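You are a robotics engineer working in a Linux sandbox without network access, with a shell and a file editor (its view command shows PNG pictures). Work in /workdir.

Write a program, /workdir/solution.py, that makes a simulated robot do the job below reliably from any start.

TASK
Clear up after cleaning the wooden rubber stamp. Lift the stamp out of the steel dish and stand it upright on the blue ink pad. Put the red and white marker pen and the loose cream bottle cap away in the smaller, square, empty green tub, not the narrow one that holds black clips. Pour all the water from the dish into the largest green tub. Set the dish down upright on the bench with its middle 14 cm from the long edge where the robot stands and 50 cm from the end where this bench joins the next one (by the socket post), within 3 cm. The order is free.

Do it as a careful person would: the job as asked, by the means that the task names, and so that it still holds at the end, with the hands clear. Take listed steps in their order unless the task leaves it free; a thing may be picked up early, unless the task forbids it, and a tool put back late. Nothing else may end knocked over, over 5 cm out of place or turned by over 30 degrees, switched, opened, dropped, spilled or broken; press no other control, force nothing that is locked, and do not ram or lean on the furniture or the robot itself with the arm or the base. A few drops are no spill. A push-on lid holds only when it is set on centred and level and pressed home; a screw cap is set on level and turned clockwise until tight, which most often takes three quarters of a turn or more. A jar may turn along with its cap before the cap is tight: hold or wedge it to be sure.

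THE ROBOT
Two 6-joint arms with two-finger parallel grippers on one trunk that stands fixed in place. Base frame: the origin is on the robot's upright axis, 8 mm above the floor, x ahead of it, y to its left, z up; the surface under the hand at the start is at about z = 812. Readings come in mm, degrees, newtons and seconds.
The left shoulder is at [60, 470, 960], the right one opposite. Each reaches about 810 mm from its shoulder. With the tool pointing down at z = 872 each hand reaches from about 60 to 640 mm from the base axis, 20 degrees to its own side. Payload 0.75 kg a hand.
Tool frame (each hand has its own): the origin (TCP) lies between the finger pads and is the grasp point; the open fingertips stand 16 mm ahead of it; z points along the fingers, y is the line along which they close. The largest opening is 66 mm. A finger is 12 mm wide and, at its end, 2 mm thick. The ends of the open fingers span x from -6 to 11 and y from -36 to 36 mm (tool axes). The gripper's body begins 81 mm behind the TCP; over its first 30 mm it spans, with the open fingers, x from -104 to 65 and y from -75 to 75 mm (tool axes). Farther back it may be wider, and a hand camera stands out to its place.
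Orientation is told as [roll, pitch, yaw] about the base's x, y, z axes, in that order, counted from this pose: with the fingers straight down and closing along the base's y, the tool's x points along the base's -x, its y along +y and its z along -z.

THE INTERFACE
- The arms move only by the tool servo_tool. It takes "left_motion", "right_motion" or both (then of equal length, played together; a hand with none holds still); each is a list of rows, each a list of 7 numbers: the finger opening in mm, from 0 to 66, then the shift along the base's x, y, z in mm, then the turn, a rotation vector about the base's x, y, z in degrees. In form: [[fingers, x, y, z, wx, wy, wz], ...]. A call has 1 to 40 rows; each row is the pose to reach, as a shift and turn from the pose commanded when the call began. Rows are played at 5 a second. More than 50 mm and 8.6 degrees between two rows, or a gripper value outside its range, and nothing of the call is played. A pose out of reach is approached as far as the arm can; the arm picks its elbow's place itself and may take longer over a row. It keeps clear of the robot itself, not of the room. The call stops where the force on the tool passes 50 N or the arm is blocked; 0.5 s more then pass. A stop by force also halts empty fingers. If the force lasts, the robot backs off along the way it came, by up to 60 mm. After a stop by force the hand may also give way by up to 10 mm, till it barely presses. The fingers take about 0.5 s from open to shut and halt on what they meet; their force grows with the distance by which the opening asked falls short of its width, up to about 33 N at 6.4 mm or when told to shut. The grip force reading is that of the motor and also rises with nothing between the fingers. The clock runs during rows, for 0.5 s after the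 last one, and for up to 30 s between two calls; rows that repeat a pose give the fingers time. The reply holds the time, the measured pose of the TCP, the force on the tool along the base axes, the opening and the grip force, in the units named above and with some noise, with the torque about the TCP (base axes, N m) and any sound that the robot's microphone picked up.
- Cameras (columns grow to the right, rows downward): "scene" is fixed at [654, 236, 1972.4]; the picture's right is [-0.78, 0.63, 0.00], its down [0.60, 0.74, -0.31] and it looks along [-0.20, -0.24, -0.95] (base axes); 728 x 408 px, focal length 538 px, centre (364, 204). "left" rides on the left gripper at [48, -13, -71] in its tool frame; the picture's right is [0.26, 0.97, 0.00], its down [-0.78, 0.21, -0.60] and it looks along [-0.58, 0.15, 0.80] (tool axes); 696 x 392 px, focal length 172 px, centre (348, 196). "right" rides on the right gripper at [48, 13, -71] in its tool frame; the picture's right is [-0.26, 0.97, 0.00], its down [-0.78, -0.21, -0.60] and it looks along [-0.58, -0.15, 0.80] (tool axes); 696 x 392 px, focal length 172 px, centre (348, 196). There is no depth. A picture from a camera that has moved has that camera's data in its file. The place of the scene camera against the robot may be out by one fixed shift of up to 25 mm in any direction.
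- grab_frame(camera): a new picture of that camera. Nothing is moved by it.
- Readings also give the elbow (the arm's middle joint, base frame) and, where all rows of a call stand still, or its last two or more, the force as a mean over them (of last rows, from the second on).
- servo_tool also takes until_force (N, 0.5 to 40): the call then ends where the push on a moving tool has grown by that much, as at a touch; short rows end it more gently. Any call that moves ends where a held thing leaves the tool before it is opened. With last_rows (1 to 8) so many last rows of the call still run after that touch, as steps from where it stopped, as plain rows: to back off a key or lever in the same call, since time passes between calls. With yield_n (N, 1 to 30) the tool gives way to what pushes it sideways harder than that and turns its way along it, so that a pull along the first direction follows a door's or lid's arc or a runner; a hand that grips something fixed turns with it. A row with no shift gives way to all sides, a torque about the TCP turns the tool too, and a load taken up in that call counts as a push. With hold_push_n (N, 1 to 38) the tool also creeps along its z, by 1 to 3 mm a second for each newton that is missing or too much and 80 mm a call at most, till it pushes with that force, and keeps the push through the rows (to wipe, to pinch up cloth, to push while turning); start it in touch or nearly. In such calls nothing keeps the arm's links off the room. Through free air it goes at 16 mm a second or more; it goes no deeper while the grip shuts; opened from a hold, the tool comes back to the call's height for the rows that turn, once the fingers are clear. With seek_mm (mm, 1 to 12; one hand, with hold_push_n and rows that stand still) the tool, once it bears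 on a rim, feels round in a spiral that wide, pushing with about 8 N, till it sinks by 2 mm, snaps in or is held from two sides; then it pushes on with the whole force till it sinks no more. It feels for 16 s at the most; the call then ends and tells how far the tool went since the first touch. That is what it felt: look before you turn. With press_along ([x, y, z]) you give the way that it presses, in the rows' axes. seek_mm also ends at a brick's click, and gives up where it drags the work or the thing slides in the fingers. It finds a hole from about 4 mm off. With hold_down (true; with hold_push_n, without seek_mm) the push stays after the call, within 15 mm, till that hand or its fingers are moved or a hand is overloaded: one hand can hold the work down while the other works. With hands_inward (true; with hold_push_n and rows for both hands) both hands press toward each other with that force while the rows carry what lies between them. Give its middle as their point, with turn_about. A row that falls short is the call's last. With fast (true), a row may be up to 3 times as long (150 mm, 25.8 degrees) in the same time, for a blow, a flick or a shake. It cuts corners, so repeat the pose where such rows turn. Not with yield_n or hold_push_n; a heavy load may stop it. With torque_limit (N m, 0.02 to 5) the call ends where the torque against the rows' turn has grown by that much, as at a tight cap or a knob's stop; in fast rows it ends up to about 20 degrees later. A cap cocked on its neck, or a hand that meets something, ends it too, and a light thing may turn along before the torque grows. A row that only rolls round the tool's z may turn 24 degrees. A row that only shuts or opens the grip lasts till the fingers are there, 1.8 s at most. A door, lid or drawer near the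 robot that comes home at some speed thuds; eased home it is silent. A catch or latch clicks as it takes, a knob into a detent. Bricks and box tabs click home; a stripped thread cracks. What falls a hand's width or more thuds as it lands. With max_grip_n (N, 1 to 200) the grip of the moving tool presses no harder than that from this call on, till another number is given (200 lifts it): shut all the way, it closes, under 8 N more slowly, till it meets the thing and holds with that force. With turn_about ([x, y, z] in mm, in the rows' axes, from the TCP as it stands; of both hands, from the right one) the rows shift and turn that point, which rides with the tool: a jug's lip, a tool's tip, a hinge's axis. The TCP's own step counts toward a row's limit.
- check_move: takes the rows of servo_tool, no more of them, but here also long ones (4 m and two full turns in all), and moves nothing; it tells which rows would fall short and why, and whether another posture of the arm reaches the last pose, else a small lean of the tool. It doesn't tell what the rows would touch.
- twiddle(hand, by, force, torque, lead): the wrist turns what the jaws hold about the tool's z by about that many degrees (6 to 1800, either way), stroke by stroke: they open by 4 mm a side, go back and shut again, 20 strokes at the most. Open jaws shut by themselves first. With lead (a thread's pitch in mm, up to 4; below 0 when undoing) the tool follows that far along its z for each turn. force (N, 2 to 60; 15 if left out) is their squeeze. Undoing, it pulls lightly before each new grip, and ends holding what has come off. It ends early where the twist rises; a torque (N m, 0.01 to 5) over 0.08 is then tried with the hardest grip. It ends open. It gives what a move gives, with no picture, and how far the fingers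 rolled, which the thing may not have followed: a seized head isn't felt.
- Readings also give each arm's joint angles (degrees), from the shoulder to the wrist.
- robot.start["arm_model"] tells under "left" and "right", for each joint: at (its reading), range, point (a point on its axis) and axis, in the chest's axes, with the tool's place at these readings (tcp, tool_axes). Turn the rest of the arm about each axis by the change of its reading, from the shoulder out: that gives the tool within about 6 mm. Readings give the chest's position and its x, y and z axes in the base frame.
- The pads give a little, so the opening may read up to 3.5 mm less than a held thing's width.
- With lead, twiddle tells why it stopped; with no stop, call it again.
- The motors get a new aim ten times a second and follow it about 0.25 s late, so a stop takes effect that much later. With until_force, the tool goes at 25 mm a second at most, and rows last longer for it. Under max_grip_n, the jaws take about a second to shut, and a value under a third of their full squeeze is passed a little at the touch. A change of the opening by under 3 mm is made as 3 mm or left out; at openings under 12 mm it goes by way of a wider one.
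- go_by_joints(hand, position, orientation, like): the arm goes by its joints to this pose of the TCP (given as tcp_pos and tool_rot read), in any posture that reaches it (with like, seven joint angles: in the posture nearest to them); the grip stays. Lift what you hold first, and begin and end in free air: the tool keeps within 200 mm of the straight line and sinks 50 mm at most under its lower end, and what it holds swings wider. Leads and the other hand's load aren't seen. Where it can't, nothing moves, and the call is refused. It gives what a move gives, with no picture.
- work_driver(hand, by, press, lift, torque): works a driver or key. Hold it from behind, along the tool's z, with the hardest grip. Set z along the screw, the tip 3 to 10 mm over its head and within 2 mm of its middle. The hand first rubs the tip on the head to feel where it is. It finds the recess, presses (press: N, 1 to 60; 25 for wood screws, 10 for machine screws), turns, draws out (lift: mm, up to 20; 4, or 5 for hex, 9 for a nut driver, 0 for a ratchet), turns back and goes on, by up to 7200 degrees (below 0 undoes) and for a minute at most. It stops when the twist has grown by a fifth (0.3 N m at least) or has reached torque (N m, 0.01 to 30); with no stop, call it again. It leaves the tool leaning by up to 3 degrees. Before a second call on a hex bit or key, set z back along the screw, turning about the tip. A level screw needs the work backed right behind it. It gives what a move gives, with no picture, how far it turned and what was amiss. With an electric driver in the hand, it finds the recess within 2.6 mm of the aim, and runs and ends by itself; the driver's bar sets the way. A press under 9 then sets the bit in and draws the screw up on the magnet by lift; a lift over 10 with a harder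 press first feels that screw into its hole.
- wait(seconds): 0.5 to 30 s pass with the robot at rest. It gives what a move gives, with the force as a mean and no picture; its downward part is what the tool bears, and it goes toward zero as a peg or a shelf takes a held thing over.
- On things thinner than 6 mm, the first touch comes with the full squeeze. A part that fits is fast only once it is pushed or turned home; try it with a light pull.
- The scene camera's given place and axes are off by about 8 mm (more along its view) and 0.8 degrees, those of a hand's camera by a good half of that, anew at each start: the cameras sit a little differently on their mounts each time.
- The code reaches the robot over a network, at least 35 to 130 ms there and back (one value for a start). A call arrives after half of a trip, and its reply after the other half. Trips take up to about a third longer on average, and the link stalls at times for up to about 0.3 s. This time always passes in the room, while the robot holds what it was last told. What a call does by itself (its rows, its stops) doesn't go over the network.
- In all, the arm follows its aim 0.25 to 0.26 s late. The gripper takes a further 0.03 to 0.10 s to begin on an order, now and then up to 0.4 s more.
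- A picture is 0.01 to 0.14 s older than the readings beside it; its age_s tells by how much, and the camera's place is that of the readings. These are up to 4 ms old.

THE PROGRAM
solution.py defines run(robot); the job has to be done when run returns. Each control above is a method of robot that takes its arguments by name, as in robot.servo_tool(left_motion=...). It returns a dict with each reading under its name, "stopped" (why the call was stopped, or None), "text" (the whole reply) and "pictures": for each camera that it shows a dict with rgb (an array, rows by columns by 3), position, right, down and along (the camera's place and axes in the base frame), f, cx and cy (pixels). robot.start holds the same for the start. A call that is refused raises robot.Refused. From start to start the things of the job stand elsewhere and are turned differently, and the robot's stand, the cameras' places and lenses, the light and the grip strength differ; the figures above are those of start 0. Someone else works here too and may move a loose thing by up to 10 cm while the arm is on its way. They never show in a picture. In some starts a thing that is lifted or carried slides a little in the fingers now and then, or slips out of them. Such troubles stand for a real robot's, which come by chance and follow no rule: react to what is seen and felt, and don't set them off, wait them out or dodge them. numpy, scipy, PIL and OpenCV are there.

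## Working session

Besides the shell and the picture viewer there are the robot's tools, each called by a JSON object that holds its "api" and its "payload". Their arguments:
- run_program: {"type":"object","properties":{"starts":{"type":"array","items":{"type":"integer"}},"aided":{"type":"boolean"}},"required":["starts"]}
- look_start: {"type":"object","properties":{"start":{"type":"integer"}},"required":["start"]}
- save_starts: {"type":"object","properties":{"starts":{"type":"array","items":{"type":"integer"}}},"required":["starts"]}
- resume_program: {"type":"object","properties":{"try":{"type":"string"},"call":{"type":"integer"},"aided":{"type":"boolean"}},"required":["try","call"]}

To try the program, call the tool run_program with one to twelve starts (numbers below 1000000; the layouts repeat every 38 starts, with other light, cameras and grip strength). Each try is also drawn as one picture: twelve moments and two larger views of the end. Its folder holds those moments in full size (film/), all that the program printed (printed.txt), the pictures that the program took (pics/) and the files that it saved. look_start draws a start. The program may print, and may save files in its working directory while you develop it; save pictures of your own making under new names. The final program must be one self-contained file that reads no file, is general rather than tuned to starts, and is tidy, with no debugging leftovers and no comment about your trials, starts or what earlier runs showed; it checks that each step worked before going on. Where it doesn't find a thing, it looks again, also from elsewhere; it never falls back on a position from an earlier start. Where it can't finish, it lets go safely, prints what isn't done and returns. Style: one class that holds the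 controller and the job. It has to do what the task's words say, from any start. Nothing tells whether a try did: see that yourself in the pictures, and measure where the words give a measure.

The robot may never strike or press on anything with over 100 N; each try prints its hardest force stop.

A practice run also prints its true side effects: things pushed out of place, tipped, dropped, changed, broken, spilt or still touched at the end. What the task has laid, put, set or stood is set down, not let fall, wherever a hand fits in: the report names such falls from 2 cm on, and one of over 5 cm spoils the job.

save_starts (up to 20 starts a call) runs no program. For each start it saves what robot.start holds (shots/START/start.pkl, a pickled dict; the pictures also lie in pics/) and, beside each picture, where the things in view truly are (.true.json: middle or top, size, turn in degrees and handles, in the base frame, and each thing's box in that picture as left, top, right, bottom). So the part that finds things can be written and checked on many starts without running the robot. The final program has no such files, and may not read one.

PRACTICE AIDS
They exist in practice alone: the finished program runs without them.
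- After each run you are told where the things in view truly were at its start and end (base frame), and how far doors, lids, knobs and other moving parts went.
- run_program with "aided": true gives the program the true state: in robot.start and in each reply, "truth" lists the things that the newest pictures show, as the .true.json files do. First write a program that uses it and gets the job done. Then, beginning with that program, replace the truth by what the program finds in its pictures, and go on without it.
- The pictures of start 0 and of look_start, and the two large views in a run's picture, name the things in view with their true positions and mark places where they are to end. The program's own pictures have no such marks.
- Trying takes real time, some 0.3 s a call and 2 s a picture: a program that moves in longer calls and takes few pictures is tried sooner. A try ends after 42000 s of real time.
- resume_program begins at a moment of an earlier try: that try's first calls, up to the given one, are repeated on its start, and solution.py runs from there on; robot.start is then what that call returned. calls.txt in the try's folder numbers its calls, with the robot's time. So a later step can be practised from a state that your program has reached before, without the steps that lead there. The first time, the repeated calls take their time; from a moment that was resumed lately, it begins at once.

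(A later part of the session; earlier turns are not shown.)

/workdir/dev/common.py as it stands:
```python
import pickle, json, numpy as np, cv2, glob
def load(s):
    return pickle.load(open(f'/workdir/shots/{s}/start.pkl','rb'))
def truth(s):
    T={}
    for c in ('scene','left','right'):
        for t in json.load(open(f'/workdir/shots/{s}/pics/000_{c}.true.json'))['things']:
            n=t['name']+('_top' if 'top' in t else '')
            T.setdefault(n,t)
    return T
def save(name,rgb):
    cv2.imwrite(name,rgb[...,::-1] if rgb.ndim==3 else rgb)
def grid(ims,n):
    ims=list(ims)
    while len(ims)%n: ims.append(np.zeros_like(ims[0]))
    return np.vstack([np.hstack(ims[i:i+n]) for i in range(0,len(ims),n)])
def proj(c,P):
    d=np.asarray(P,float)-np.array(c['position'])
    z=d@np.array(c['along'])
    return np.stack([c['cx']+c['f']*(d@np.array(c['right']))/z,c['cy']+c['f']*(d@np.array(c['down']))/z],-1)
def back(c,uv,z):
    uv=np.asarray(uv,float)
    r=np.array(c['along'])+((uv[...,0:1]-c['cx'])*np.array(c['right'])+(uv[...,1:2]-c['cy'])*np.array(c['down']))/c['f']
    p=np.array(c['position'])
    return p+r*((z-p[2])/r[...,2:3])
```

View /workdir/tmp/a.png

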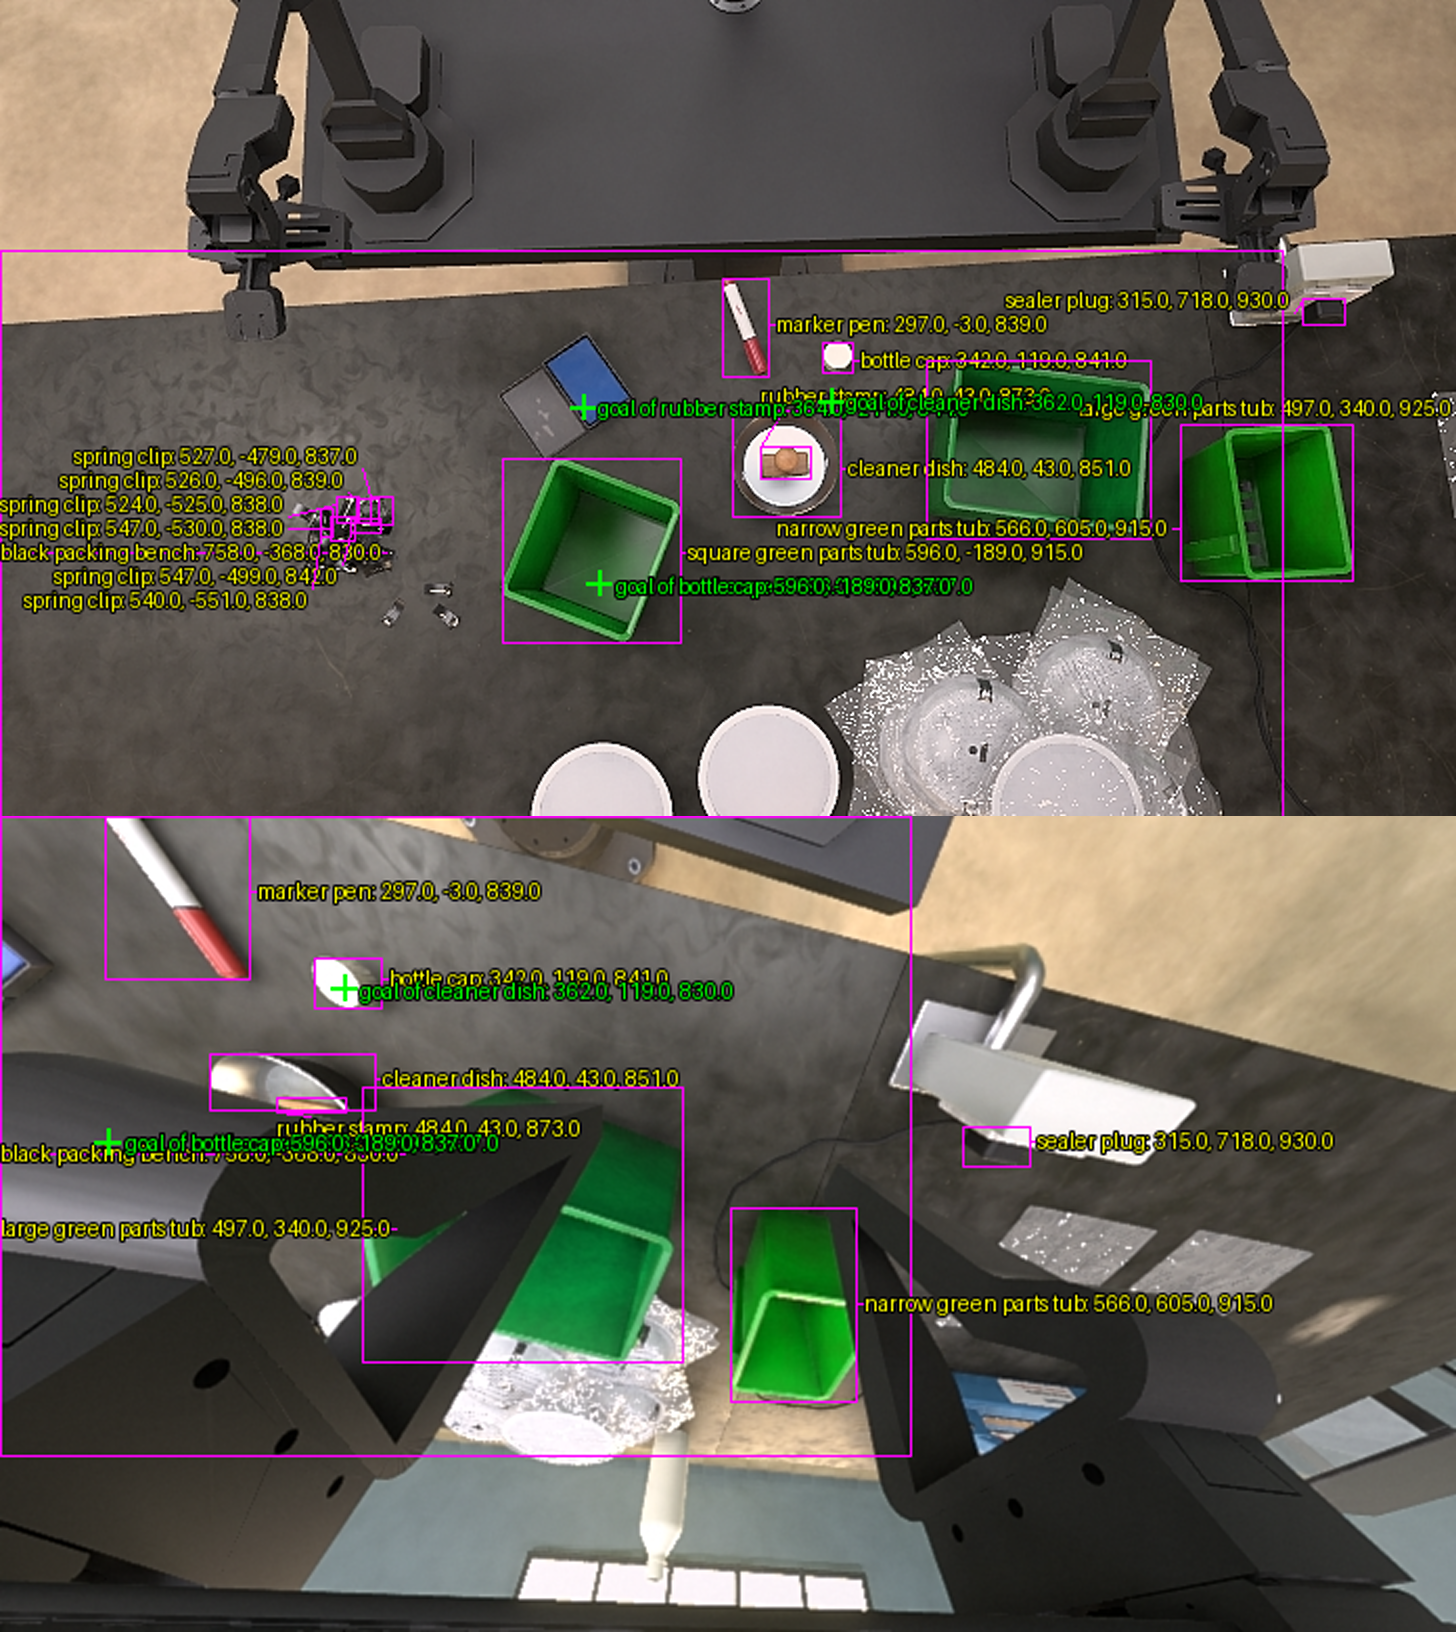

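```bash
cd /workdir; cat > solution.py <<'E'
import numpy as np, time, pickle
from scipy.spatial.transform import Rotation as Rot
R0=np.diag([-1.,1,-1])
def pose(r,h):
    return np.array(r[h+'_tcp_pos']),Rot.from_euler('xyz',r[h+'_tool_rot'],degrees=True).as_matrix()@R0
def frame(z,x):
    z=np.array(z,float);z/=np.linalg.norm(z);x=np.array(x,float);x-=z*(x@z);x/=np.linalg.norm(x)
    return np.stack([x,np.cross(z,x),z],1)
def run(robot):
    log=[]
    cmd={h:pose(robot.start,h) for h in('left','right')}
    def rows(h,p,R,g):
        p0,Rc=cmd[h];d=np.array(p)-p0;w=Rot.from_matrix(R@Rc.T).as_rotvec(degrees=True)
        n=int(max(np.linalg.norm(d)/35,np.linalg.norm(w)/7))+1
        return [[g,*(d*k/n),*(w*k/n)] for k in list(range(1,n+1))+[n,n]]
    def go(h,p,R,g=66,show=False):
        rs=rows(h,p,R,g)
        t=time.time()
        c=robot.check_move(**{h+'_motion':rs});print('CHECK',c if show else c['text'],time.time()-t)
        t=time.time()
        r=robot.servo_tool(**{h+'_motion':rs});print('t',time.time()-t)
        cmd[h]=(np.array(p,float),R)
        if show: print(r.keys(),r['text'],type(r['pictures']),r['pictures'].keys(), r.get('truth'))
        q,S=pose(r,h);print(r['clock'],r['stopped'],'err',(q-p).round(1),Rot.from_matrix(S@R.T).as_rotvec(degrees=True).round(1),r[h+'_joint angles'],r[h+'_wrist_force'])
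        return r
    def grab(c,show=False):
        t=time.time();r=robot.grab_frame(camera=c);print('grab',time.time()-t)
        if show: print(r.keys(),r['text'])
        log.append((c,dict(r['pictures'][c]),{k:v for k,v in r.items() if k!='pictures'},dict(cmd)))
    print([a for a in dir(robot)])
    go('right',[380,-60,1150],frame([0,0,-1],[0,-1,0])@Rot.from_euler('z',0,degrees=True).as_matrix(),show=True)
    go('left',[380,130,1150],frame([0,-.8,-.6],[0,.6,-.8]))
    grab('left',True);grab('scene')
    for a in (-135,180,135,90):
        go('right',[380,-60,1150],frame([0,0,-1],[np.cos(np.radians(a)),np.sin(np.radians(a)),0]))
        grab('left');grab('right')
    for g in (37,18,0):
        go('right',[380,-60,1150],frame([0,0,-1],[0,1,0]),g)
        grab('left');grab('right')
    go('right',[380,-60,1150],frame([0,0,-1],[-1,0,0]),0)
    grab('left');grab('scene')
    pickle.dump(log,open('log.pkl','wb'))
E
```

```text
(no output)
```

{"api": "run_program", "payload": {"starts": [0], "aided": true}}

```text
start 0: the program ran to its end; ended at 24 s after 38 calls; force stops 0; side effects: none; picture: runs/004_start0/film.png
truly, at the start (base frame, mm): rubber stamp middle [546.0, -16.0, 855.0], turned 90.0 degrees; ink pad top [518.0, -269.0, 826.0], turned 145.0 degrees; marker pen middle [355.0, -119.0, 821.0], turned 131.0 degrees; square green parts tub middle [729.0, -305.0, 897.0], turned 123.0 degrees; bottle cap middle [406.0, 65.0, 823.0], turned 90.0 degrees; cleaner dish middle [546.0, -16.0, 833.0], turned 90.0 degrees; large green parts tub middle [521.0, 283.0, 907.0], turned -105.0 degrees; black packing bench top [803.0, -438.0, 812.0], turned 90.0 degrees; spring clip middle [568.0, -540.0, 819.0], turned 27.0 degrees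; spring clip middle [567.0, -556.0, 821.0], turned 28.0 degrees; ink pad middle [497.0, -298.0, 820.0], turned 145.0 degrees; spring clip middle [563.0, -585.0, 820.0], turned -21.0 degrees; spring clip middle [587.0, -560.0, 825.0], turned 73.0 degrees
truly, at the end (base frame, mm): rubber stamp middle [546.0, -16.0, 855.0], turned 90.0 degrees; ink pad top [518.0, -269.0, 826.0], turned 145.0 degrees; marker pen middle [355.0, -119.0, 821.0], turned 131.0 degrees; square green parts tub middle [729.0, -305.0, 897.0], turned 123.0 degrees; bottle cap middle [406.0, 65.0, 823.0], turned 90.0 degrees; cleaner dish middle [546.0, -16.0, 833.0], turned 90.0 degrees; large green parts tub middle [521.0, 283.0, 907.0], turned -105.0 degrees; ink pad middle [497.0, -298.0, 820.0], turned 145.0 degrees
 -59.4  -5. ] [  1.2  -0.4 -14.3] [48.3, 34.2, 0.0, 21.3, 0.3, 123.4, -27.4] [-15.6, -19.9, -24.3]
CHECK every row is in reach 0.1849045753479004
t 9.828987121582031
7.0 None err [-1.6  1.4 -4.4] [0.1 0.8 0.4] [29.3, 1.2, 0.0, 87.4, 48.7, 68.1, -69.3] [-12.7, 8.1, -7.1]
grab 0.5122416019439697
dict_keys(['stopped', 'text', 'taken', 'truth', 'pictures']) taken
grab 0.3117668628692627
CHECK every row is in reach 0.17754554748535156
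t 5.139419794082642
9.5 None err [ -5.3 -54.3  -6.6] [  1.6  -1.4 -13.9] [48.6, 35.4, 0.0, 19.4, -0.3, 123.1, 17.3] [-13.5, -15.6, -26.9]
grab 0.3693826198577881
grab 0.3682067394256592
CHECK every row is in reach 0.17794203758239746
t 5.523202180862427
12.0 None err [ -4.9 -53.6  -2.8] [  2.4  -2.1 -13.9] [48.7, 35.5, 0.0, 18.4, -0.5, 123.0, 62.2] [-15.0, -18.4, -30.0]
grab 0.36560940742492676
grab 0.35298609733581543
CHECK every row is in reach 0.21402645111083984
t 5.384842872619629
14.5 None err [ -6.3 -54.9 -19.1] [ -1.   -0.2 -13.8] [48.8, 35.9, 0.0, 21.2, -0.8, 123.6, 107.2] [13.2, 14.1, 0.6]
grab 0.36635375022888184
grab 0.31353235244750977
CHECK right hand would fall short: row 2, 3, 4, 5, 6, 7, 8, 9 (row 2: joint 5 at its end (1 is at the shoulder); short by 2.0 mm and 6.0 degrees; no clear posture reaches the last pose from here; it does with the tool turned by [29.0, -7.0, 0.0] degrees about the base axes) 1.014225721359253
t 2.1888625621795654
15.6 None err [ -6.9 -55.7 -15.6] [-0.7 -0.2 24.8] [48.8, 35.5, 0.0, 21.2, -0.8, 123.4, 113.6] [-8.3, -10.3, -21.8]
grab 0.36245107650756836
grab 0.2972431182861328
CHECK every row is in reach 0.07255291938781738
t 0.9090306758880615
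17.0 None err [ -6.6 -55.5 -10.6] [-0.1 -1.1 24.8] [48.8, 35.3, 0.0, 20.4, -0.8, 123.3, 113.6] [-12.9, -15.2, -26.4]
grab 0.3310375213623047
grab 0.29215312004089355
CHECK every row is in reach 0.11475157737731934
t 0.9321486949920654
18.5 None err [ -6.5 -55.1  -7.1] [ 0.5 -1.8 24.7] [48.8, 35.2, 0.0, 19.8, -0.8, 123.2, 113.6] [-14.4, -17.5, -27.7]
grab 0.4678637981414795
grab 0.4004368782043457
CHECK every row is in reach 0.07218289375305176
t 0.9577369689941406
20.0 None err [ -7.6 -56.4  -6.6] [ 0.2 -1.6 24.8] [48.8, 34.9, 0.0, 20.4, -0.8, 123.3, 113.6] [-15.1, -18.0, -27.4]
grab 0.42949652671813965
grab 0.36934638023376465
CHECK every row is in reach 0.18846678733825684
t 7.681846618652344
23.7 None err [-11.  -59.5 -18.1] [-0.9  1.4 24.5] [48.6, 34.0, 0.0, 24.6, 0.1, 123.1, 24.1] [6.7, 6.8, 1.9]
grab 0.4676656723022461
grab 0.3964695930480957
```

```bash
cd /workdir; head -c 3500 runs/004_start0/printed.txt; ls runs/004_start0 runs/004_start0/pics | head -40; head -5 runs/004_start0/calls.txt | cut -c1-300; cd dev; python3 -c "
from common import *
L=pickle.load(open('../runs/004_start0/log.pkl','rb'))
ims=[cv2.resize(l[1]['rgb'],(696,392)) for l in L]
print([l[0] for l in L])
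save('../tmp/a.png',grid([ims[i] for i in (0,1,2,4,6,16,11,15)],2))"
```

```text
['Refused', '__class__', '__copy__', '__deepcopy__', '__delattr__', '__dict__', '__dir__', '__doc__', '__eq__', '__firstlineno__', '__format__', '__ge__', '__getattr__', '__getattribute__', '__getstate__', '__gt__', '__hash__', '__init__', '__init_subclass__', '__le__', '__lt__', '__module__', '__ne__', '__new__', '__reduce__', '__reduce_ex__', '__repr__', '__setattr__', '__sizeof__', '__static_attributes__', '__str__', '__subclasshook__', '__weakref__', '_answer', '_n', 'start']
CHECK {'stopped': None, 'text': 'right hand would fall short: row 12, 13, 14, 15 (row 12: joint 5 at its end (1 is at the shoulder); short by 33.0 mm and 7.0 degrees; no clear posture reaches the last pose from here; it does with the tool turned by [21.0, -21.0, 0.0] degrees about the base axes)', 'right hand would fall short': 'row 12, 13, 14, 15 (row 12: joint 5 at its end (1 is at the shoulder); short by 33.0 mm and 7.0 degrees; no clear posture reaches the last pose from here; it does with the tool turned by [21.0, -21.0, 0.0] degrees about the base axes)', 'truth': [{'name': 'rubber stamp', 'centre': [546.0, -16.0, 855.0], 'size': [62.0, 32.0, 78.0], 'yaw': 90.0, 'tilt': 0, 'foot_top_z': [816.0, 894.0], 'handles': [[546.0, -16.0, 877.0]]}, {'name': 'ink pad', 'top': [518.0, -269.0, 826.0], 'size': [96.0, 58.0], 'yaw': 145.0}, {'name': 'marker pen', 'centre': [355.0, -119.0, 821.0], 'size': [135.0, 20.0, 18.0], 'yaw': 131.0, 'tilt': 0, 'foot_top_z': [812.0, 830.0]}, {'name': 'square green parts tub', 'centre': [729.0, -305.0, 897.0], 'size': [160.0, 150.0, 170.0], 'yaw': 123.0, 'tilt': 0, 'foot_top_z': [812.0, 982.0]}, {'name': 'bottle cap', 'centre': [406.0, 65.0, 823.0], 'size': [37.0, 37.0, 22.0], 'yaw': 90.0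, 'tilt': 0, 'foot_top_z': [812.0, 834.0]}, {'name': 'cleaner dish', 'centre': [546.0, -16.0, 833.0], 'size': [136.0, 133.0, 43.0], 'yaw': 90.0, 'tilt': 0, 'foot_top_z': [812.0, 855.0]}, {'name': 'large green parts tub', 'centre': [521.0, 283.0, 907.0], 'size': [225.0, 165.0, 190.0], 'yaw': -105.0, 'tilt': 0, 'foot_top_z': [812.0, 1002.0]}, {'name': 'black packing bench', 'top': [803.0, -438.0, 812.0], 'size': [1960.0, 1000.0], 'yaw': 90.0}, {'name': 'spring clip', 'centre': [568.0, -540.0, 819.0], 'size': [36.0, 14.0, 9.0], 'yaw': 27.0, 'tilt': 19, 'foot_top_z': [812.0, 827.0]}, {'name': 'spring clip', 'centre': [567.0, -556.0, 821.0], 'size': [36.0, 14.0, 9.0], 'yaw': 28.0, 'tilt': 21, 'foot_top_z': [811.0, 830.0]}, {'name': 'ink pad', 'centre': [497.0, -298.0, 820.0], 'size': [110.0, 144.0, 16.0], 'yaw': 145.0, 'tilt': 0, 'foot_top_z': [812.0, 828.0]}, {'name': 'spring clip', 'centre': [563.0, -585.0, 820.0], 'size': [36.0, 14.0, 9.0], 'yaw': -21.0, 'tilt': 13, 'foot_top_z': [811.0, 828.0]}, {'name': 'spring clip', 'centre': [587.0, -560.0, 825.0], 'size': [36.0, 14.0, 9.0], 'yaw': 73.0, 'tilt': 34, 'foot_top_z': [815.0, 834.0]}], 'pictures': {}} 0.6857624053955078
t 7.4734601974487305
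dict_keys(['stopped', 'text', 'clock', 'left_tcp_pos', 'left_tool_rot', 'left_wrist_force', 'left_moment', 'left_opening', 'left_grasp_force', 'left_joint angles', 'left_elbow', 'right_tcp_pos', 'right_tool_rot', 'right_wrist_force', 'right_moment', 'right_opening', 'right_grasp_force', 'right_joint angles', 'right_elbow', 'right hand out of reach, approached as far as the arm can', "right joints allow a turn about the tool's z of", 'chest position', 'chest axes', 'truth', 'pictures']) clock: 3.0
left_tcp_pos: [300.3, 469.8, 1157.7]
left_tool_rot: [0.1, 0.4, 0.1]
leruns/004_start0:
calls.txt
film
film.png
log.pkl
pics
printed.txt
solution.py

runs/004_start0/pics:
000_left.json
000_left.png
000_right.json
000_right.png
000_scene.json
000_scene.png
006_left.json
006_left.png
007_scene.json
007_scene.png
010_left.json
010_left.png
011_right.json
011_right.png
014_left.json
014_left.png
015_right.json
015_right.png
019_left.json
019_left.png
020_right.json
020_right.png
023_left.json
023_left.png
024_right.json
024_right.png
027_left.json
027_left.png
028_right.json
028_right.png
1 0.1 s check_move
2 3.0 s servo_tool
3 3.0 s check_move
4 7.0 s servo_tool
5 7.0 s grab_frame
['left', 'scene', 'left', 'right', 'left', 'right', 'left', 'right', 'left', 'right', 'left', 'right', 'left', 'right', 'left', 'right', 'left', 'scene']
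```

View /workdir/tmp/a.png

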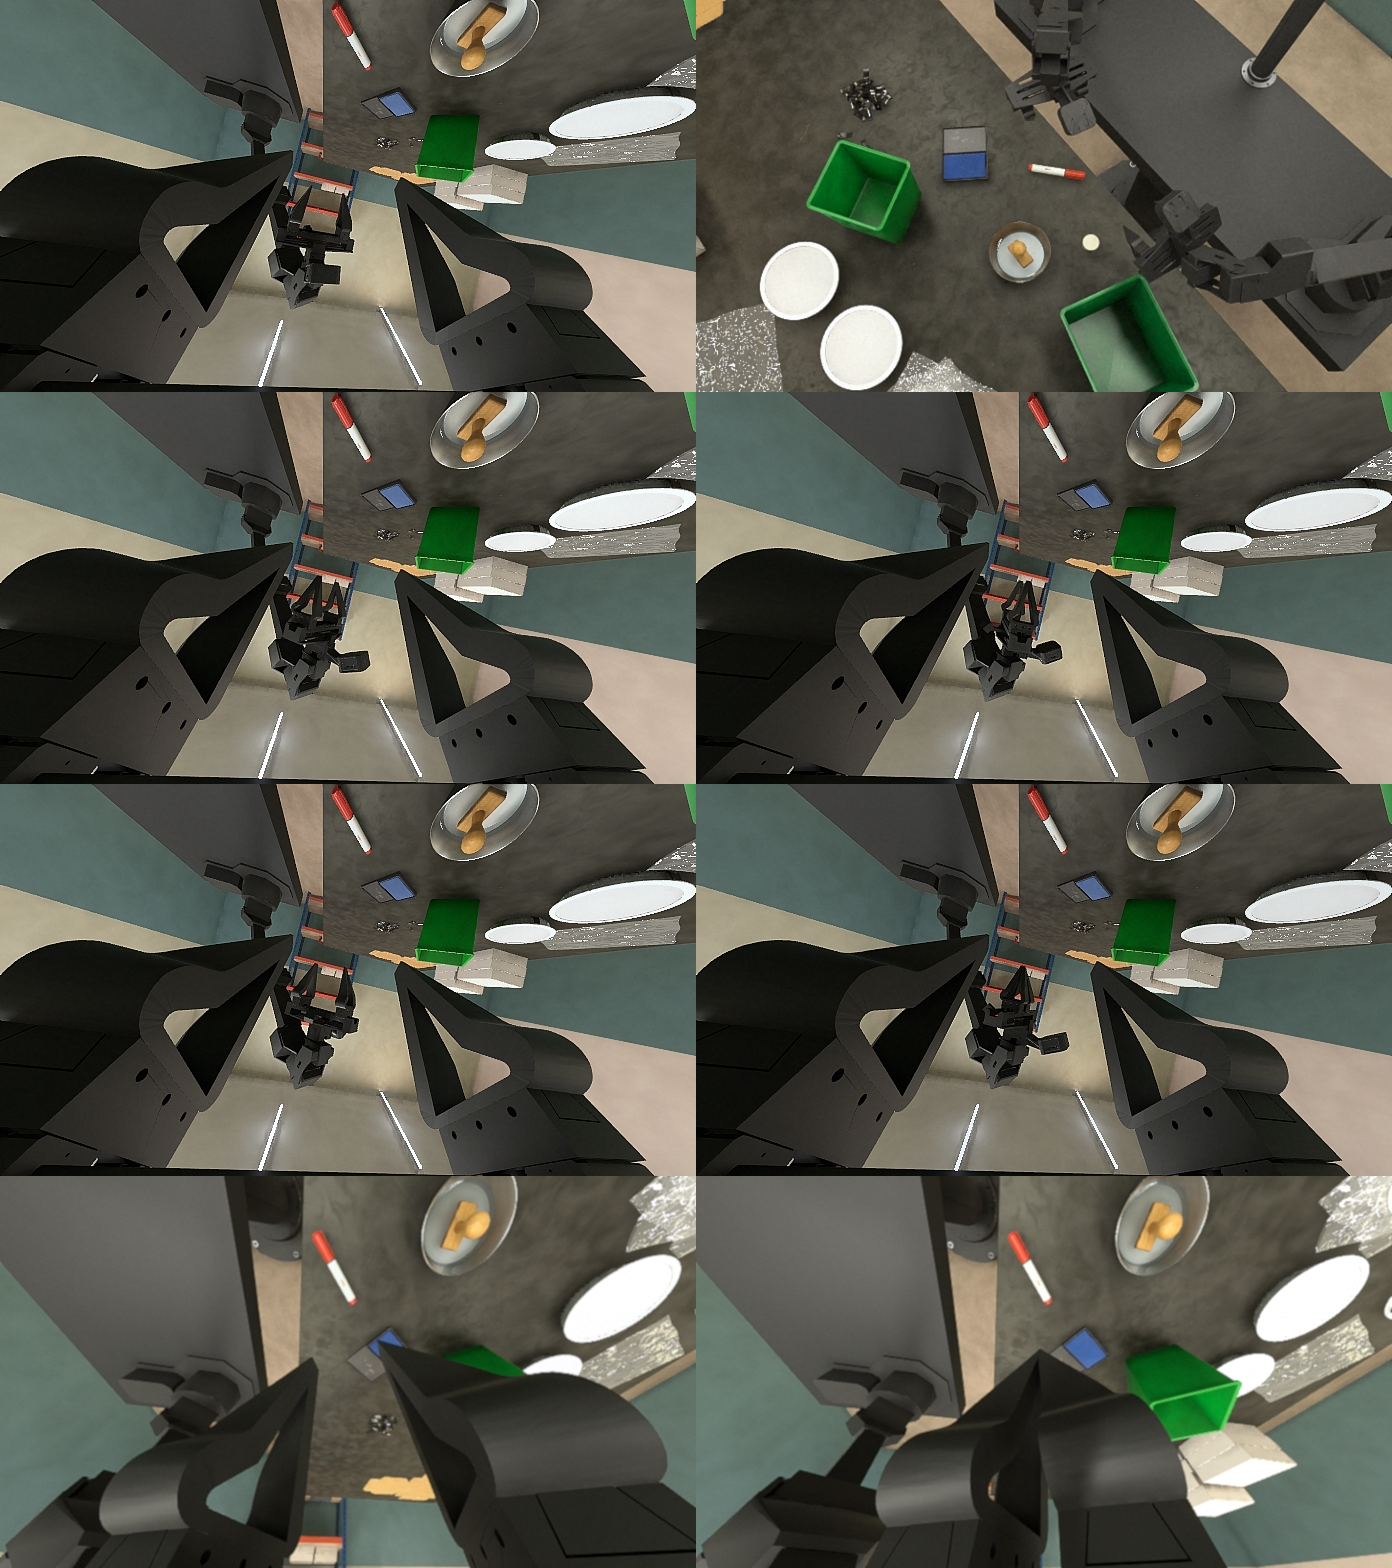

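View /workdir/runs/004_start0/film.png

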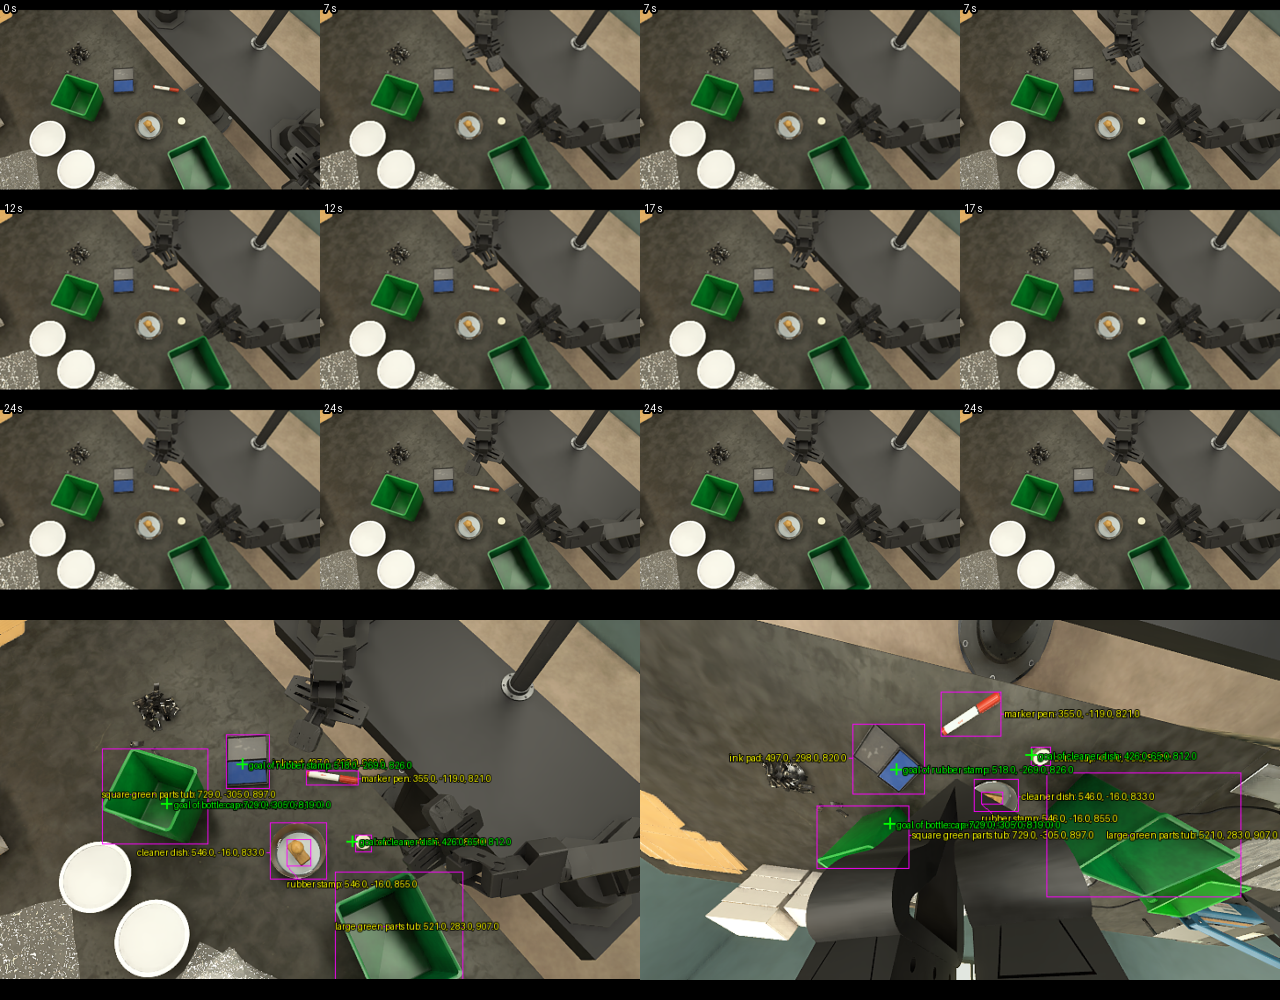

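```bash
cd /workdir; sed -n 4,26p runs/004_start0/printed.txt | cut -c1-260; cd dev; python3 -c "
from common import *
from scipy.spatial.transform import Rotation as Rot
def fk(q,side,a=(60,300,300,200)):
    s=1 if side=='right' else -1
    R=lambda ax,d:Rot.from_euler(ax,d,degrees=True).as_matrix()
    A=R('z',s*q[0])@R('y',q[1]);p=np.array([60,-s*470,960])+A@[a[0],0,a[1]]
    A=A@R('y',q[3]);p=p+A@[0,0,a[2]]
    A=A@R('z',s*q[4])@R('y',q[5])@R('z',s*q[6]);return p+A@[0,0,a[3]],A
L=pickle.load(open('../runs/004_start0/log.pkl','rb'))
for s in (0,1,2):
  d=load(s)
  for h in ('left','right'):
    p,A=fk(d['arm_model'][h]['at'],h);print(p.round(1),d[h+'_tcp_pos'],Rot.from_matrix(A@np.diag([-1,1,-1])).as_euler('xyz',degrees=True).round(1),d[h+'_tool_rot'])
    c=d['pictures'][h]; print('   cam',(A.T@(c['position']-p)).round(1),(A.T@c['right']).round(3),(A.T@c['along']).round(3))
print(fk([29.3, 1.2, 0.0, 87.4, 48.7, 68.1, -69.3],'left'),'378.4 131.4 1145.6')
print(fk([48.8, 35.9, 0.0, 21.2, -0.8, 123.6, 107.2],'right'),'373.7 -114.9 1130.9')
"
```

```text
dict_keys(['stopped', 'text', 'clock', 'left_tcp_pos', 'left_tool_rot', 'left_wrist_force', 'left_moment', 'left_opening', 'left_grasp_force', 'left_joint angles', 'left_elbow', 'right_tcp_pos', 'right_tool_rot', 'right_wrist_force', 'right_moment', 'right_ope
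left_tcp_pos: [300.3, 469.8, 1157.7]
left_tool_rot: [0.1, 0.4, 0.1]
left_wrist_force: [0.5, -0.5, 1.5]
left_moment: [-0.07, 0.06, -0.01]
left_opening: 66.0
left_grasp_force: 0.0
left_joint angles: [0.1, -19.3, 0.0, 90.9, -0.1, 108.9, 0.1]
left_elbow: [16.9, 470.1, 1262.9]
right_tcp_pos: [371.5, -119.4, 1145.0]
right_tool_rot: [-0.3, -1.2, 75.7]
right_wrist_force: [-15.6, -19.9, -24.3]
right_moment: [2.55, -2.35, -0.13]
right_opening: 66.0
right_grasp_force: 0.1
right_joint angles: [48.3, 34.2, 0.0, 21.3, 0.3, 123.4, -27.4]
right_elbow: [205.1, -307.0, 1175.1]
right hand out of reach, approached as far as the arm can: row 12 (row 12: joint 5 at its end (1 is at the shoulder); short by 33.0 mm and 7.0 degrees)
right joints allow a turn about the tool's z of: [200.0, -140.0]
chest position: [0.1, -0.2, 960.0]
chest axes: [[1.0, 0.0, 0.0], [0.0, 1.0, 0.0], [0.0, 0.0, 1.0]] <class 'dict'> dict_keys([]) [{'name': 'rubber stamp', 'centre': [546.0, -16.0, 855.0], 'size': [62.0, 32.0, 78.0], 'yaw': 90.0, 'tilt': 0, 'foot_top_z': [816.0, 894.0], 'handles': [[546.0, -16.0,
3.0 None err [ -8.5 -59.4  -5. ] [  1.2  -0.4 -14.3] [48.3, 34.2, 0.0, 21.3, 0.3, 123.4, -27.4] [-15.6, -19.9, -24.3]
CHECK every row is in reach 0.1849045753479004
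[ 300.5  469.7 1157.5] [300.3, 469.7, 1157.7] [ 0.1  0.5 -0. ] [0.1, 0.4, 0.0]
   cam [ 48.7 -13.9 -71.1] [0.255 0.967 0.002] [-0.578  0.151  0.802]
[ 300.7 -469.5 1157.3] [300.5, -469.6, 1157.3] [ 0.1  0.6 -0.1] [0.1, 0.5, -0.1]
   cam [ 48.4  11.8 -71.3] [-0.259  0.966  0.001] [-0.577 -0.156  0.802]
[ 300.7  470.5 1157.1] [300.4, 470.4, 1157.1] [-0.   0.6 -0.1] [0.0, 0.5, 0.0]
   cam [ 48.5 -13.9 -71.1] [ 0.256  0.967 -0.002] [-0.576  0.154  0.803]
[ 300.5 -470.7 1157.2] [300.2, -470.9, 1157.2] [-0.1  0.5  0.1] [-0.1, 0.4, 0.0]
   cam [ 48.5  11.8 -71.3] [-0.258  0.966 -0.001] [-0.576 -0.153  0.803]
[ 300.5  469.9 1157.6] [300.3, 469.8, 1157.7] [-0.1  0.5 -0.2] [-0.1, 0.5, -0.1]
   cam [ 48.5 -13.7 -71.3] [0.258 0.966 0.002] [-0.578  0.152  0.802]
[ 300.6 -470.3 1157.3] [300.2, -470.1, 1157.4] [-0.1  0.5  0.2] [-0.1, 0.5, 0.1]
   cam [ 48.6  11.9 -71.1] [-0.256  0.967  0.001] [-0.578 -0.154  0.802]
(array([ 378.75385191,  131.26250431, 1145.391759  ]), array([[-0.01542712,  0.99987678, -0.00290243],
       [ 0.60304426,  0.00698889, -0.79767711],
       [-0.79755854, -0.01405616, -0.60307777]])) 378.4 131.4 1145.6
(array([ 373.93454202, -114.92653264, 1130.8110455 ]), array([[-5.17444936e-01,  8.55716240e-01,  6.73873315e-04],
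       [ 8.55588546e-01,  5.17381017e-01, -1.68855962e-02],
       [-1.47979282e-02, -8.16080795e-03, -9.99857201e-01]])) 373.7 -114.9 1130.9
```

```bash
cd /workdir; cat > dev/core0.py <<'E'
import numpy as np, time, pickle
from scipy.spatial.transform import Rotation as Rot
R0=np.diag([-1.,1,-1])
SIDE={'left':-1,'right':1}
LO=np.array([-175,-104,2,-175,-105,-175.]);HI=np.array([175,70,178,175,126,175.])
def rot(ax,d): return Rot.from_euler(ax,d,degrees=True).as_matrix()
def pose(r,h):
    return np.array(r[h+'_tcp_pos']),Rot.from_euler('xyz',r[h+'_tool_rot'],degrees=True).as_matrix()@R0
def frame(z,x):
    z=np.array(z,float);z/=np.linalg.norm(z);x=np.array(x,float);x-=z*(x@z);x/=np.linalg.norm(x)
    return np.stack([x,np.cross(z,x),z],1)
def tool(az,tilt,roll=0): return rot('z',az)@rot('y',-tilt)@R0@rot('z',roll)
def ik(h,p,R):
    s=SIDE[h];w=np.array(p)-200*R[:,2]-[60,-s*470,960]
    az=np.degrees(np.arctan2(w[1],w[0]));d=np.linalg.norm(w);a=np.hypot(60,300)
    if d>a+300: return None
    bend=np.degrees(np.arccos((d*d-a*a-9e4)/(600*a)))
    up=np.degrees(np.arccos(w[2]/d)-np.arccos((d*d+a*a-9e4)/(2*a*d)))
    M=(rot('z',az)@rot('y',up+bend)).T@R
    e=Rot.from_matrix(M).as_euler('ZYZ',degrees=True)
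    return np.array([s*az,up-11.31,bend+11.31,s*e[0],e[1],s*e[2]])
class Core:
    def __init__(s,robot):
        s.robot=robot;s.r=robot.start;s.log=[]
        s.cmd={h:pose(robot.start,h) for h in SIDE};s.g={h:robot.start[h+'_opening'] for h in SIDE}
        s.T={};s.upd(robot.start)
    def upd(s,r):
        for t in r.get('truth') or []: s.T[t['name']+('_top' if 'top' in t else '')]=t
    def go(s,h,p,R=None,g=None,v=35,w=7,hold=1,quiet=False,**kw):
        p0,Rc=s.cmd[h];R=Rc if R is None else R
        if g is not None: s.g[h]=g
        p=np.array(p,float);d=p-p0;t=Rot.from_matrix(R@Rc.T).as_rotvec(degrees=True)
        n=int(max(np.linalg.norm(d)/v,np.linalg.norm(t)/w))+1;n=min(n,40-hold)
        q=ik(h,p,R)
        if q is None or (q<LO+3).any() or (q>HI-3).any(): print('!! IK',q)
        s.r=r=s.robot.servo_tool(**{h+'_motion':[[s.g[h],*(d*k/n),*(t*k/n)] for k in list(range(1,n+1))+[n]*hold]},**kw)
        s.upd(r)
        a,S=pose(r,h)
        s.cmd[h]=(p,R) if not r['stopped'] else (a,S)
        extra=[f'{k}: {v}' for k,v in r.items() if ' ' in k and 'joint' not in k and 'chest' not in k or 'sound' in k]
        if not quiet: print(r['clock'],h[0],a,r['stopped'] or '','err',(a-p).round(1),Rot.from_matrix(S@R.T).as_rotvec(degrees=True).round(1),'q4',r[h+'_joint angles'][3],'F',r[h+'_wrist_force'],'g',r[h+'_opening'],r[h+'_grasp_force'],*extra)
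        return r
    def fine(s,h,p,R=None,n=2,**kw):
        R=s.cmd[h][1] if R is None else R
        s.go(h,p,R,**kw)
        for _ in range(n):
            a,S=pose(s.r,h);c,C=s.cmd[h]
            s.go(h,c+(p-a),R@S.T@C)
    def grab(s,c):
        r=s.robot.grab_frame(camera=c);s.upd(r)
        s.log.append((c,dict(r['pictures'][c]),{k:v for k,v in s.r.items() if k!='pictures'},r.get('truth')))
        return r['pictures'][c]
    def save(s): pickle.dump(s.log,open('log.pkl','wb'))
E
cat dev/core0.py > solution.py; cat >> solution.py <<'E'
def run(robot):
    c=Core(robot)
    for k in ('left','right','scene'): c.grab(k)
    # right hand horizontal, pointing forward; left camera looks at it from the side
    c.go('right',[520,-130,1200],tool(0,90,0))
    Rl=frame([0,-.8,.6],[0,.6,.8])
    Rl=frame([0,-.8,-.6],[0,-.6,.8])
    c.go('left',[400,150,1250],frame([0,-.8,-.6],[0,.6,-.8]))
    c.go('left',[400,30,1290],frame([0,-.94,-.34],[0,.34,-.94]))
    for roll in (0,30,60,90,120,150):
        c.go('right',[520,-130,1160],tool(0,90,roll-60));c.grab('left');c.grab('scene')
    c.go('right',[520,-130,1160],g=0,hold=3);c.grab('left');c.grab('scene')
    c.go('left',[350,350,1200],tool(0,20))
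    c.go('right',[600,-60,1400],tool(40,90,0),g=66);c.grab('scene')
    c.go('right',[600,-60,1400],tool(40,90,0),g=20,hold=3);c.grab('scene')
    c.go('right',[600,-60,1400],tool(40,90,90),g=66);c.grab('scene')
    c.go('right',[450,-110,1100],tool(43,35,0),g=66);c.grab('right')
    c.go('right',[500,-60,960],tool(43,45,0),g=66);c.grab('right')
    c.go('right',[500,-60,910],tool(43,55,0),g=66);c.grab('right')
    c.go('right',[400,-40,900],tool(43,55,0),g=66);c.grab('right')
    c.go('right',[385,30,870],tool(57,45,0),g=66);c.grab('right')
    c.go('right',[355,-119,880],tool(41,10,0),g=66);c.grab('right')
    c.go('right',[490,-269,900],tool(25,10,0),g=66);c.grab('right')
    c.go('right',[490,-269,1080],tool(25,30,0),g=66)
    c.go('right',[740,-305,1050],tool(14,40,0),g=66);c.grab('right')
    c.go('left',[560,283,1080],tool(-20,20));c.grab('left')
    c.go('left',[330,500,1120],tool(0,0));c.grab('left')
    c.save()
E
```

```text
(no output)
```

{"api": "run_program", "payload": {"starts": [0], "aided": true}}

```text
start 0: the program ran to its end; ended at 54 s after 55 calls; force stops 0; side effects: none; picture: runs/005_start0/film.png
truly, at the start (base frame, mm): rubber stamp middle [546.0, -16.0, 855.0], turned 90.0 degrees; ink pad top [518.0, -269.0, 826.0], turned 145.0 degrees; marker pen middle [355.0, -119.0, 821.0], turned 131.0 degrees; square green parts tub middle [729.0, -305.0, 897.0], turned 123.0 degrees; bottle cap middle [406.0, 65.0, 823.0], turned 90.0 degrees; cleaner dish middle [546.0, -16.0, 833.0], turned 90.0 degrees; large green parts tub middle [521.0, 283.0, 907.0], turned -105.0 degrees; black packing bench top [803.0, -438.0, 812.0], turned 90.0 degrees; spring clip middle [568.0, -540.0, 819.0], turned 27.0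 degrees; spring clip middle [567.0, -556.0, 821.0], turned 28.0 degrees; ink pad middle [497.0, -298.0, 820.0], turned 145.0 degrees; spring clip middle [563.0, -585.0, 820.0], turned -21.0 degrees; spring clip middle [587.0, -560.0, 825.0], turned 73.0 degrees
truly, at the end (base frame, mm): rubber stamp middle [546.0, -16.0, 855.0], turned 90.0 degrees; ink pad top [518.0, -269.0, 826.0], turned 145.0 degrees; marker pen middle [355.0, -119.0, 821.0], turned 131.0 degrees; square green parts tub middle [729.0, -305.0, 897.0], turned 123.0 degrees; bottle cap middle [406.0, 65.0, 823.0], turned 90.0 degrees; cleaner dish middle [546.0, -16.0, 833.0], turned 90.0 degrees; large green parts tub middle [521.0, 283.0, 907.0], turned -105.0 degrees; spring clip middle [673.0, -470.0, 815.0], turned -95.0 degrees; ink pad middle [497.0, -298.0, 820.0], turned 145.0 degrees; round panel light middle [959.0, -271.0, 830.0], turned 112.0 degrees; narrow green parts tub middle [649.0, 542.0, 897.0], turned 90.0 degrees; round panel light middle [929.0, -67.0, 830.0], turned 102.0 degrees
truly, parts that move: spring clip turns from 0 (shut) to 140 (open) degrees: -0 at the start, -0 to -0 on the way, -0 at the end; spring clip turns from 0 (shut) to 140 (open) degrees: -0 at the start, -0 to -0 on the way, -0 at the end; spring clip turns from 0 (shut) to 140 (open) degrees: -0 at the start, -0 to -0 on the way, -0 at the end
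1.1 F [11.8, -7.4, 10.1] g 66.0 0.1
!! IK None
29.0 r [ 591.8  -64.8 1352.9]  err [ -8.2  -4.8 -47.1] [-3.7 -6.8 -5.8] q4 16.3 F [-10.8, -9.4, -7.4] g 65.8 0.2 right hand out of reach, approached as far as the arm can: row 12 (row 12: the arm is stretched; short by 3.0 mm and 1.0 degrees)
!! IK None
30.6 r [ 590.9  -65.4 1357.3]  err [ -9.1  -5.4 -42.7] [-3.4 -7.4 -5.8] q4 12.8 F [-0.7, 2.0, 2.4] g 19.8 0.0 left_mean force: [12.01, -7.2, 10.44] right_mean force: [-2.81, -1.07, 0.11]
!! IK None
31.6 r [ 596.3  -62.7 1343.6]  err [ -3.7  -2.7 -56.4] [-71.4 -55.8  -6.1] q4 11.8 F [2.1, 2.8, -1.7] g 66.0 0.2 right hand out of reach, approached as far as the arm can: row 2 (row 2: the arm is stretched; short by 2.0 mm and 7.0 degrees)
35.5 r [ 439.  -118.9 1048.3]  err [-11.   -8.9 -51.7] [-33.2 -39.9  73.4] q4 92.5 F [14.4, 10.9, 1.4] g 66.0 0.1
37.3 r [485.2 -73.4 921.9]  err [-14.8 -13.4 -38.1] [-42.  -49.3  63.2] q4 98.7 F [-2.9, -1.3, 5.0] g 66.0 0.1
!! IK [  42.97063609   27.68815448   97.5404033   173.99217636    0.22981648
 -174.00906679]
38.4 r [487.2 -69.6 910.6]  err [-12.8  -9.6   0.6] [-50.5 -49.8  55.7] q4 100.3 F [2.0, 0.4, 1.9] g 66.0 0.1 right hand out of reach, approached as far as the arm can: row 1 (row 1: joint 6 at its end (1 is at the shoulder); short by 10.0 mm and 2.0 degrees)
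39.4 r [464.  -66.6 890.6]  err [ 64.  -26.6  -9.4] [-51.1 -47.8  57.1] q4 103.4 F [10.8, 8.1, -9.0] g 66.0 0.2 right hand out of reach, approached as far as the arm can: row 1 (row 1: joint 6 at its end (1 is at the shoulder); short by 13.0 mm and 1.0 degrees)
41.1 r [448.4   1.5 872.7]  err [ 63.4 -28.5   2.7] [-31.8 -50.3  67.2] q4 85.1 F [-12.4, -11.8, 2.0] g 66.0 0.0
43.1 r [ 417.1 -143.2  872.3]  err [ 62.1 -24.2  -7.7] [-7.1 -6.2 90. ] q4 87.6 F [12.8, 12.3, -4.6] g 66.0 0.1
45.1 r [ 551.7 -294.1  904.1]  err [ 61.7 -25.1   4.1] [-9.  -5.4 89.8] q4 73.5 F [-19.4, -4.2, -3.1] g 66.0 0.0
47.1 r [ 558.3 -292.4 1065.7]  err [ 68.3 -23.4 -14.3] [-35.2 -15.9  81.4] q4 68.8 F [7.5, 2.8, -1.6] g 66.0 0.0
!! IK None
48.7 r [ 681.8 -309.6 1063.1]  err [-58.2  -4.6  13.1] [-49.6 -11.3  80.2] q4 16.4 F [-14.1, -2.6, -4.4] g 66.0 0.1 right hand out of reach, approached as far as the arm can: row 5 (row 5: the arm is stretched; short by 31.0 mm and 2.0 degrees)
51.1 l [ 555.6  282.5 1075.4]  err [-4.4 -0.5 -4.6] [0.3 0.4 0.3] q4 59.0 F [-20.8, 6.8, -9.1] g 66.0 0.1
53.9 l [ 335.   499.4 1115.5]  err [ 5.  -0.6 -4.5] [-0.1  0.5 -0.1] q4 94.9 F [14.5, 0.9, 5.5] g 66.0 0.1
```

```bash
cd /workdir; head -14 runs/005_start0/printed.txt | cut -c1-200; cd dev; python3 -c "
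from common import *
L=pickle.load(open('../runs/005_start0/log.pkl','rb'))
g=lambda a:(255*(a/255.)**0.6).astype('uint8')
ims=[g(cv2.resize(l[1]['rgb'],(696,392))) for l in L]
print([(i,l[0]) for i,l in enumerate(L)])
save('../tmp/a.png',grid([ims[i][::-1,::-1] for i in (3,5,7,9,11,13,15)]+[ims[19]],2))"
```

```text
3.5 r [ 519.8 -130.4 1192.1]  err [-0.2 -0.4 -7.9] [-0.5  0.6  0. ] q4 84.0 F [-8.1, -14.5, -4.2] g 66.0 0.1
7.2 l [ 401.   151.1 1246.5]  err [ 1.   1.1 -3.5] [-0.1  0.8  0.4] q4 59.0 F [-16.2, 7.9, -14.8] g 66.0 0.1
8.8 l [ 401.7   29.2 1286. ]  err [ 1.7 -0.8 -4. ] [0.2 0.3 0.2] q4 44.7 F [-1.7, 3.5, 0.7] g 66.0 0.0
11.4 r [ 519.7 -128.7 1159. ]  err [-0.3  1.3 -1. ] [0.2 0.2 0.6] q4 89.0 F [2.0, 1.6, 5.9] g 66.0 0.0
13.2 r [ 519.7 -129.6 1157.6]  err [-0.3  0.4 -2.4] [-0.3  0.2  0.2] q4 89.0 F [-0.5, -0.8, 3.3] g 66.0 0.0
15.1 r [ 519.8 -129.2 1156.2]  err [-0.2  0.8 -3.8] [-0.8  0.1  0.1] q4 89.1 F [-1.9, -2.7, 1.4] g 66.0 0.1
16.9 r [ 520.2 -130.4 1154. ]  err [ 0.2 -0.4 -6. ] [-0.7  0.3 -0.4] q4 89.0 F [-7.8, -12.4, -2.2] g 66.0 0.0
18.8 r [ 520.1 -130.1 1153.5]  err [ 0.1 -0.1 -6.5] [-1.   0.5 -0.5] q4 89.0 F [-8.4, -12.0, -2.8] g 66.0 0.0
20.0 r [ 519.3 -129.5 1155.9]  err [-0.7  0.5 -4.1] [-21.2   1.3  -0.6] q4 88.1 F [-8.8, -13.8, -2.9] g 66.0 0.0 right hand out of reach, approached as far as the arm can: row 3 (row 3: joint 6 at its
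21.9 r [ 519.4 -129.4 1156.3]  err [-0.6  0.6 -3.7] [-20.9   1.3  -0.7] q4 87.9 F [-6.7, -8.4, -0.7] g 0.0 25.2 left_mean force: [-0.76, 2.29, 2.59] right_mean force: [-7.73, -10.44, -1.52]
25.7 l [ 355.2  345.1 1193.9]  err [ 5.2 -4.9 -6.1] [ 0.4  0.7 -0.6] q4 81.1 F [11.8, -7.4, 10.1] g 66.0 0.1
!! IK None
29.0 r [ 591.8  -64.8 1352.9]  err [ -8.2  -4.8 -47.1] [-3.7 -6.8 -5.8] q4 16.3 F [-10.8, -9.4, -7.4] g 65.8 0.2 right hand out of reach, approached as far as the arm can: row 12 (row 12: the arm is s
!! IK None
[(0, 'left'), (1, 'right'), (2, 'scene'), (3, 'left'), (4, 'scene'), (5, 'left'), (6, 'scene'), (7, 'left'), (8, 'scene'), (9, 'left'), (10, 'scene'), (11, 'left'), (12, 'scene'), (13, 'left'), (14, 'scene'), (15, 'left'), (16, 'scene'), (17, 'scene'), (18, 'scene'), (19, 'scene'), (20, 'right'), (21, 'right'), (22, 'right'), (23, 'right'), (24, 'right'), (25, 'right'), (26, 'right'), (27, 'right'), (28, 'left'), (29, 'left')]
```

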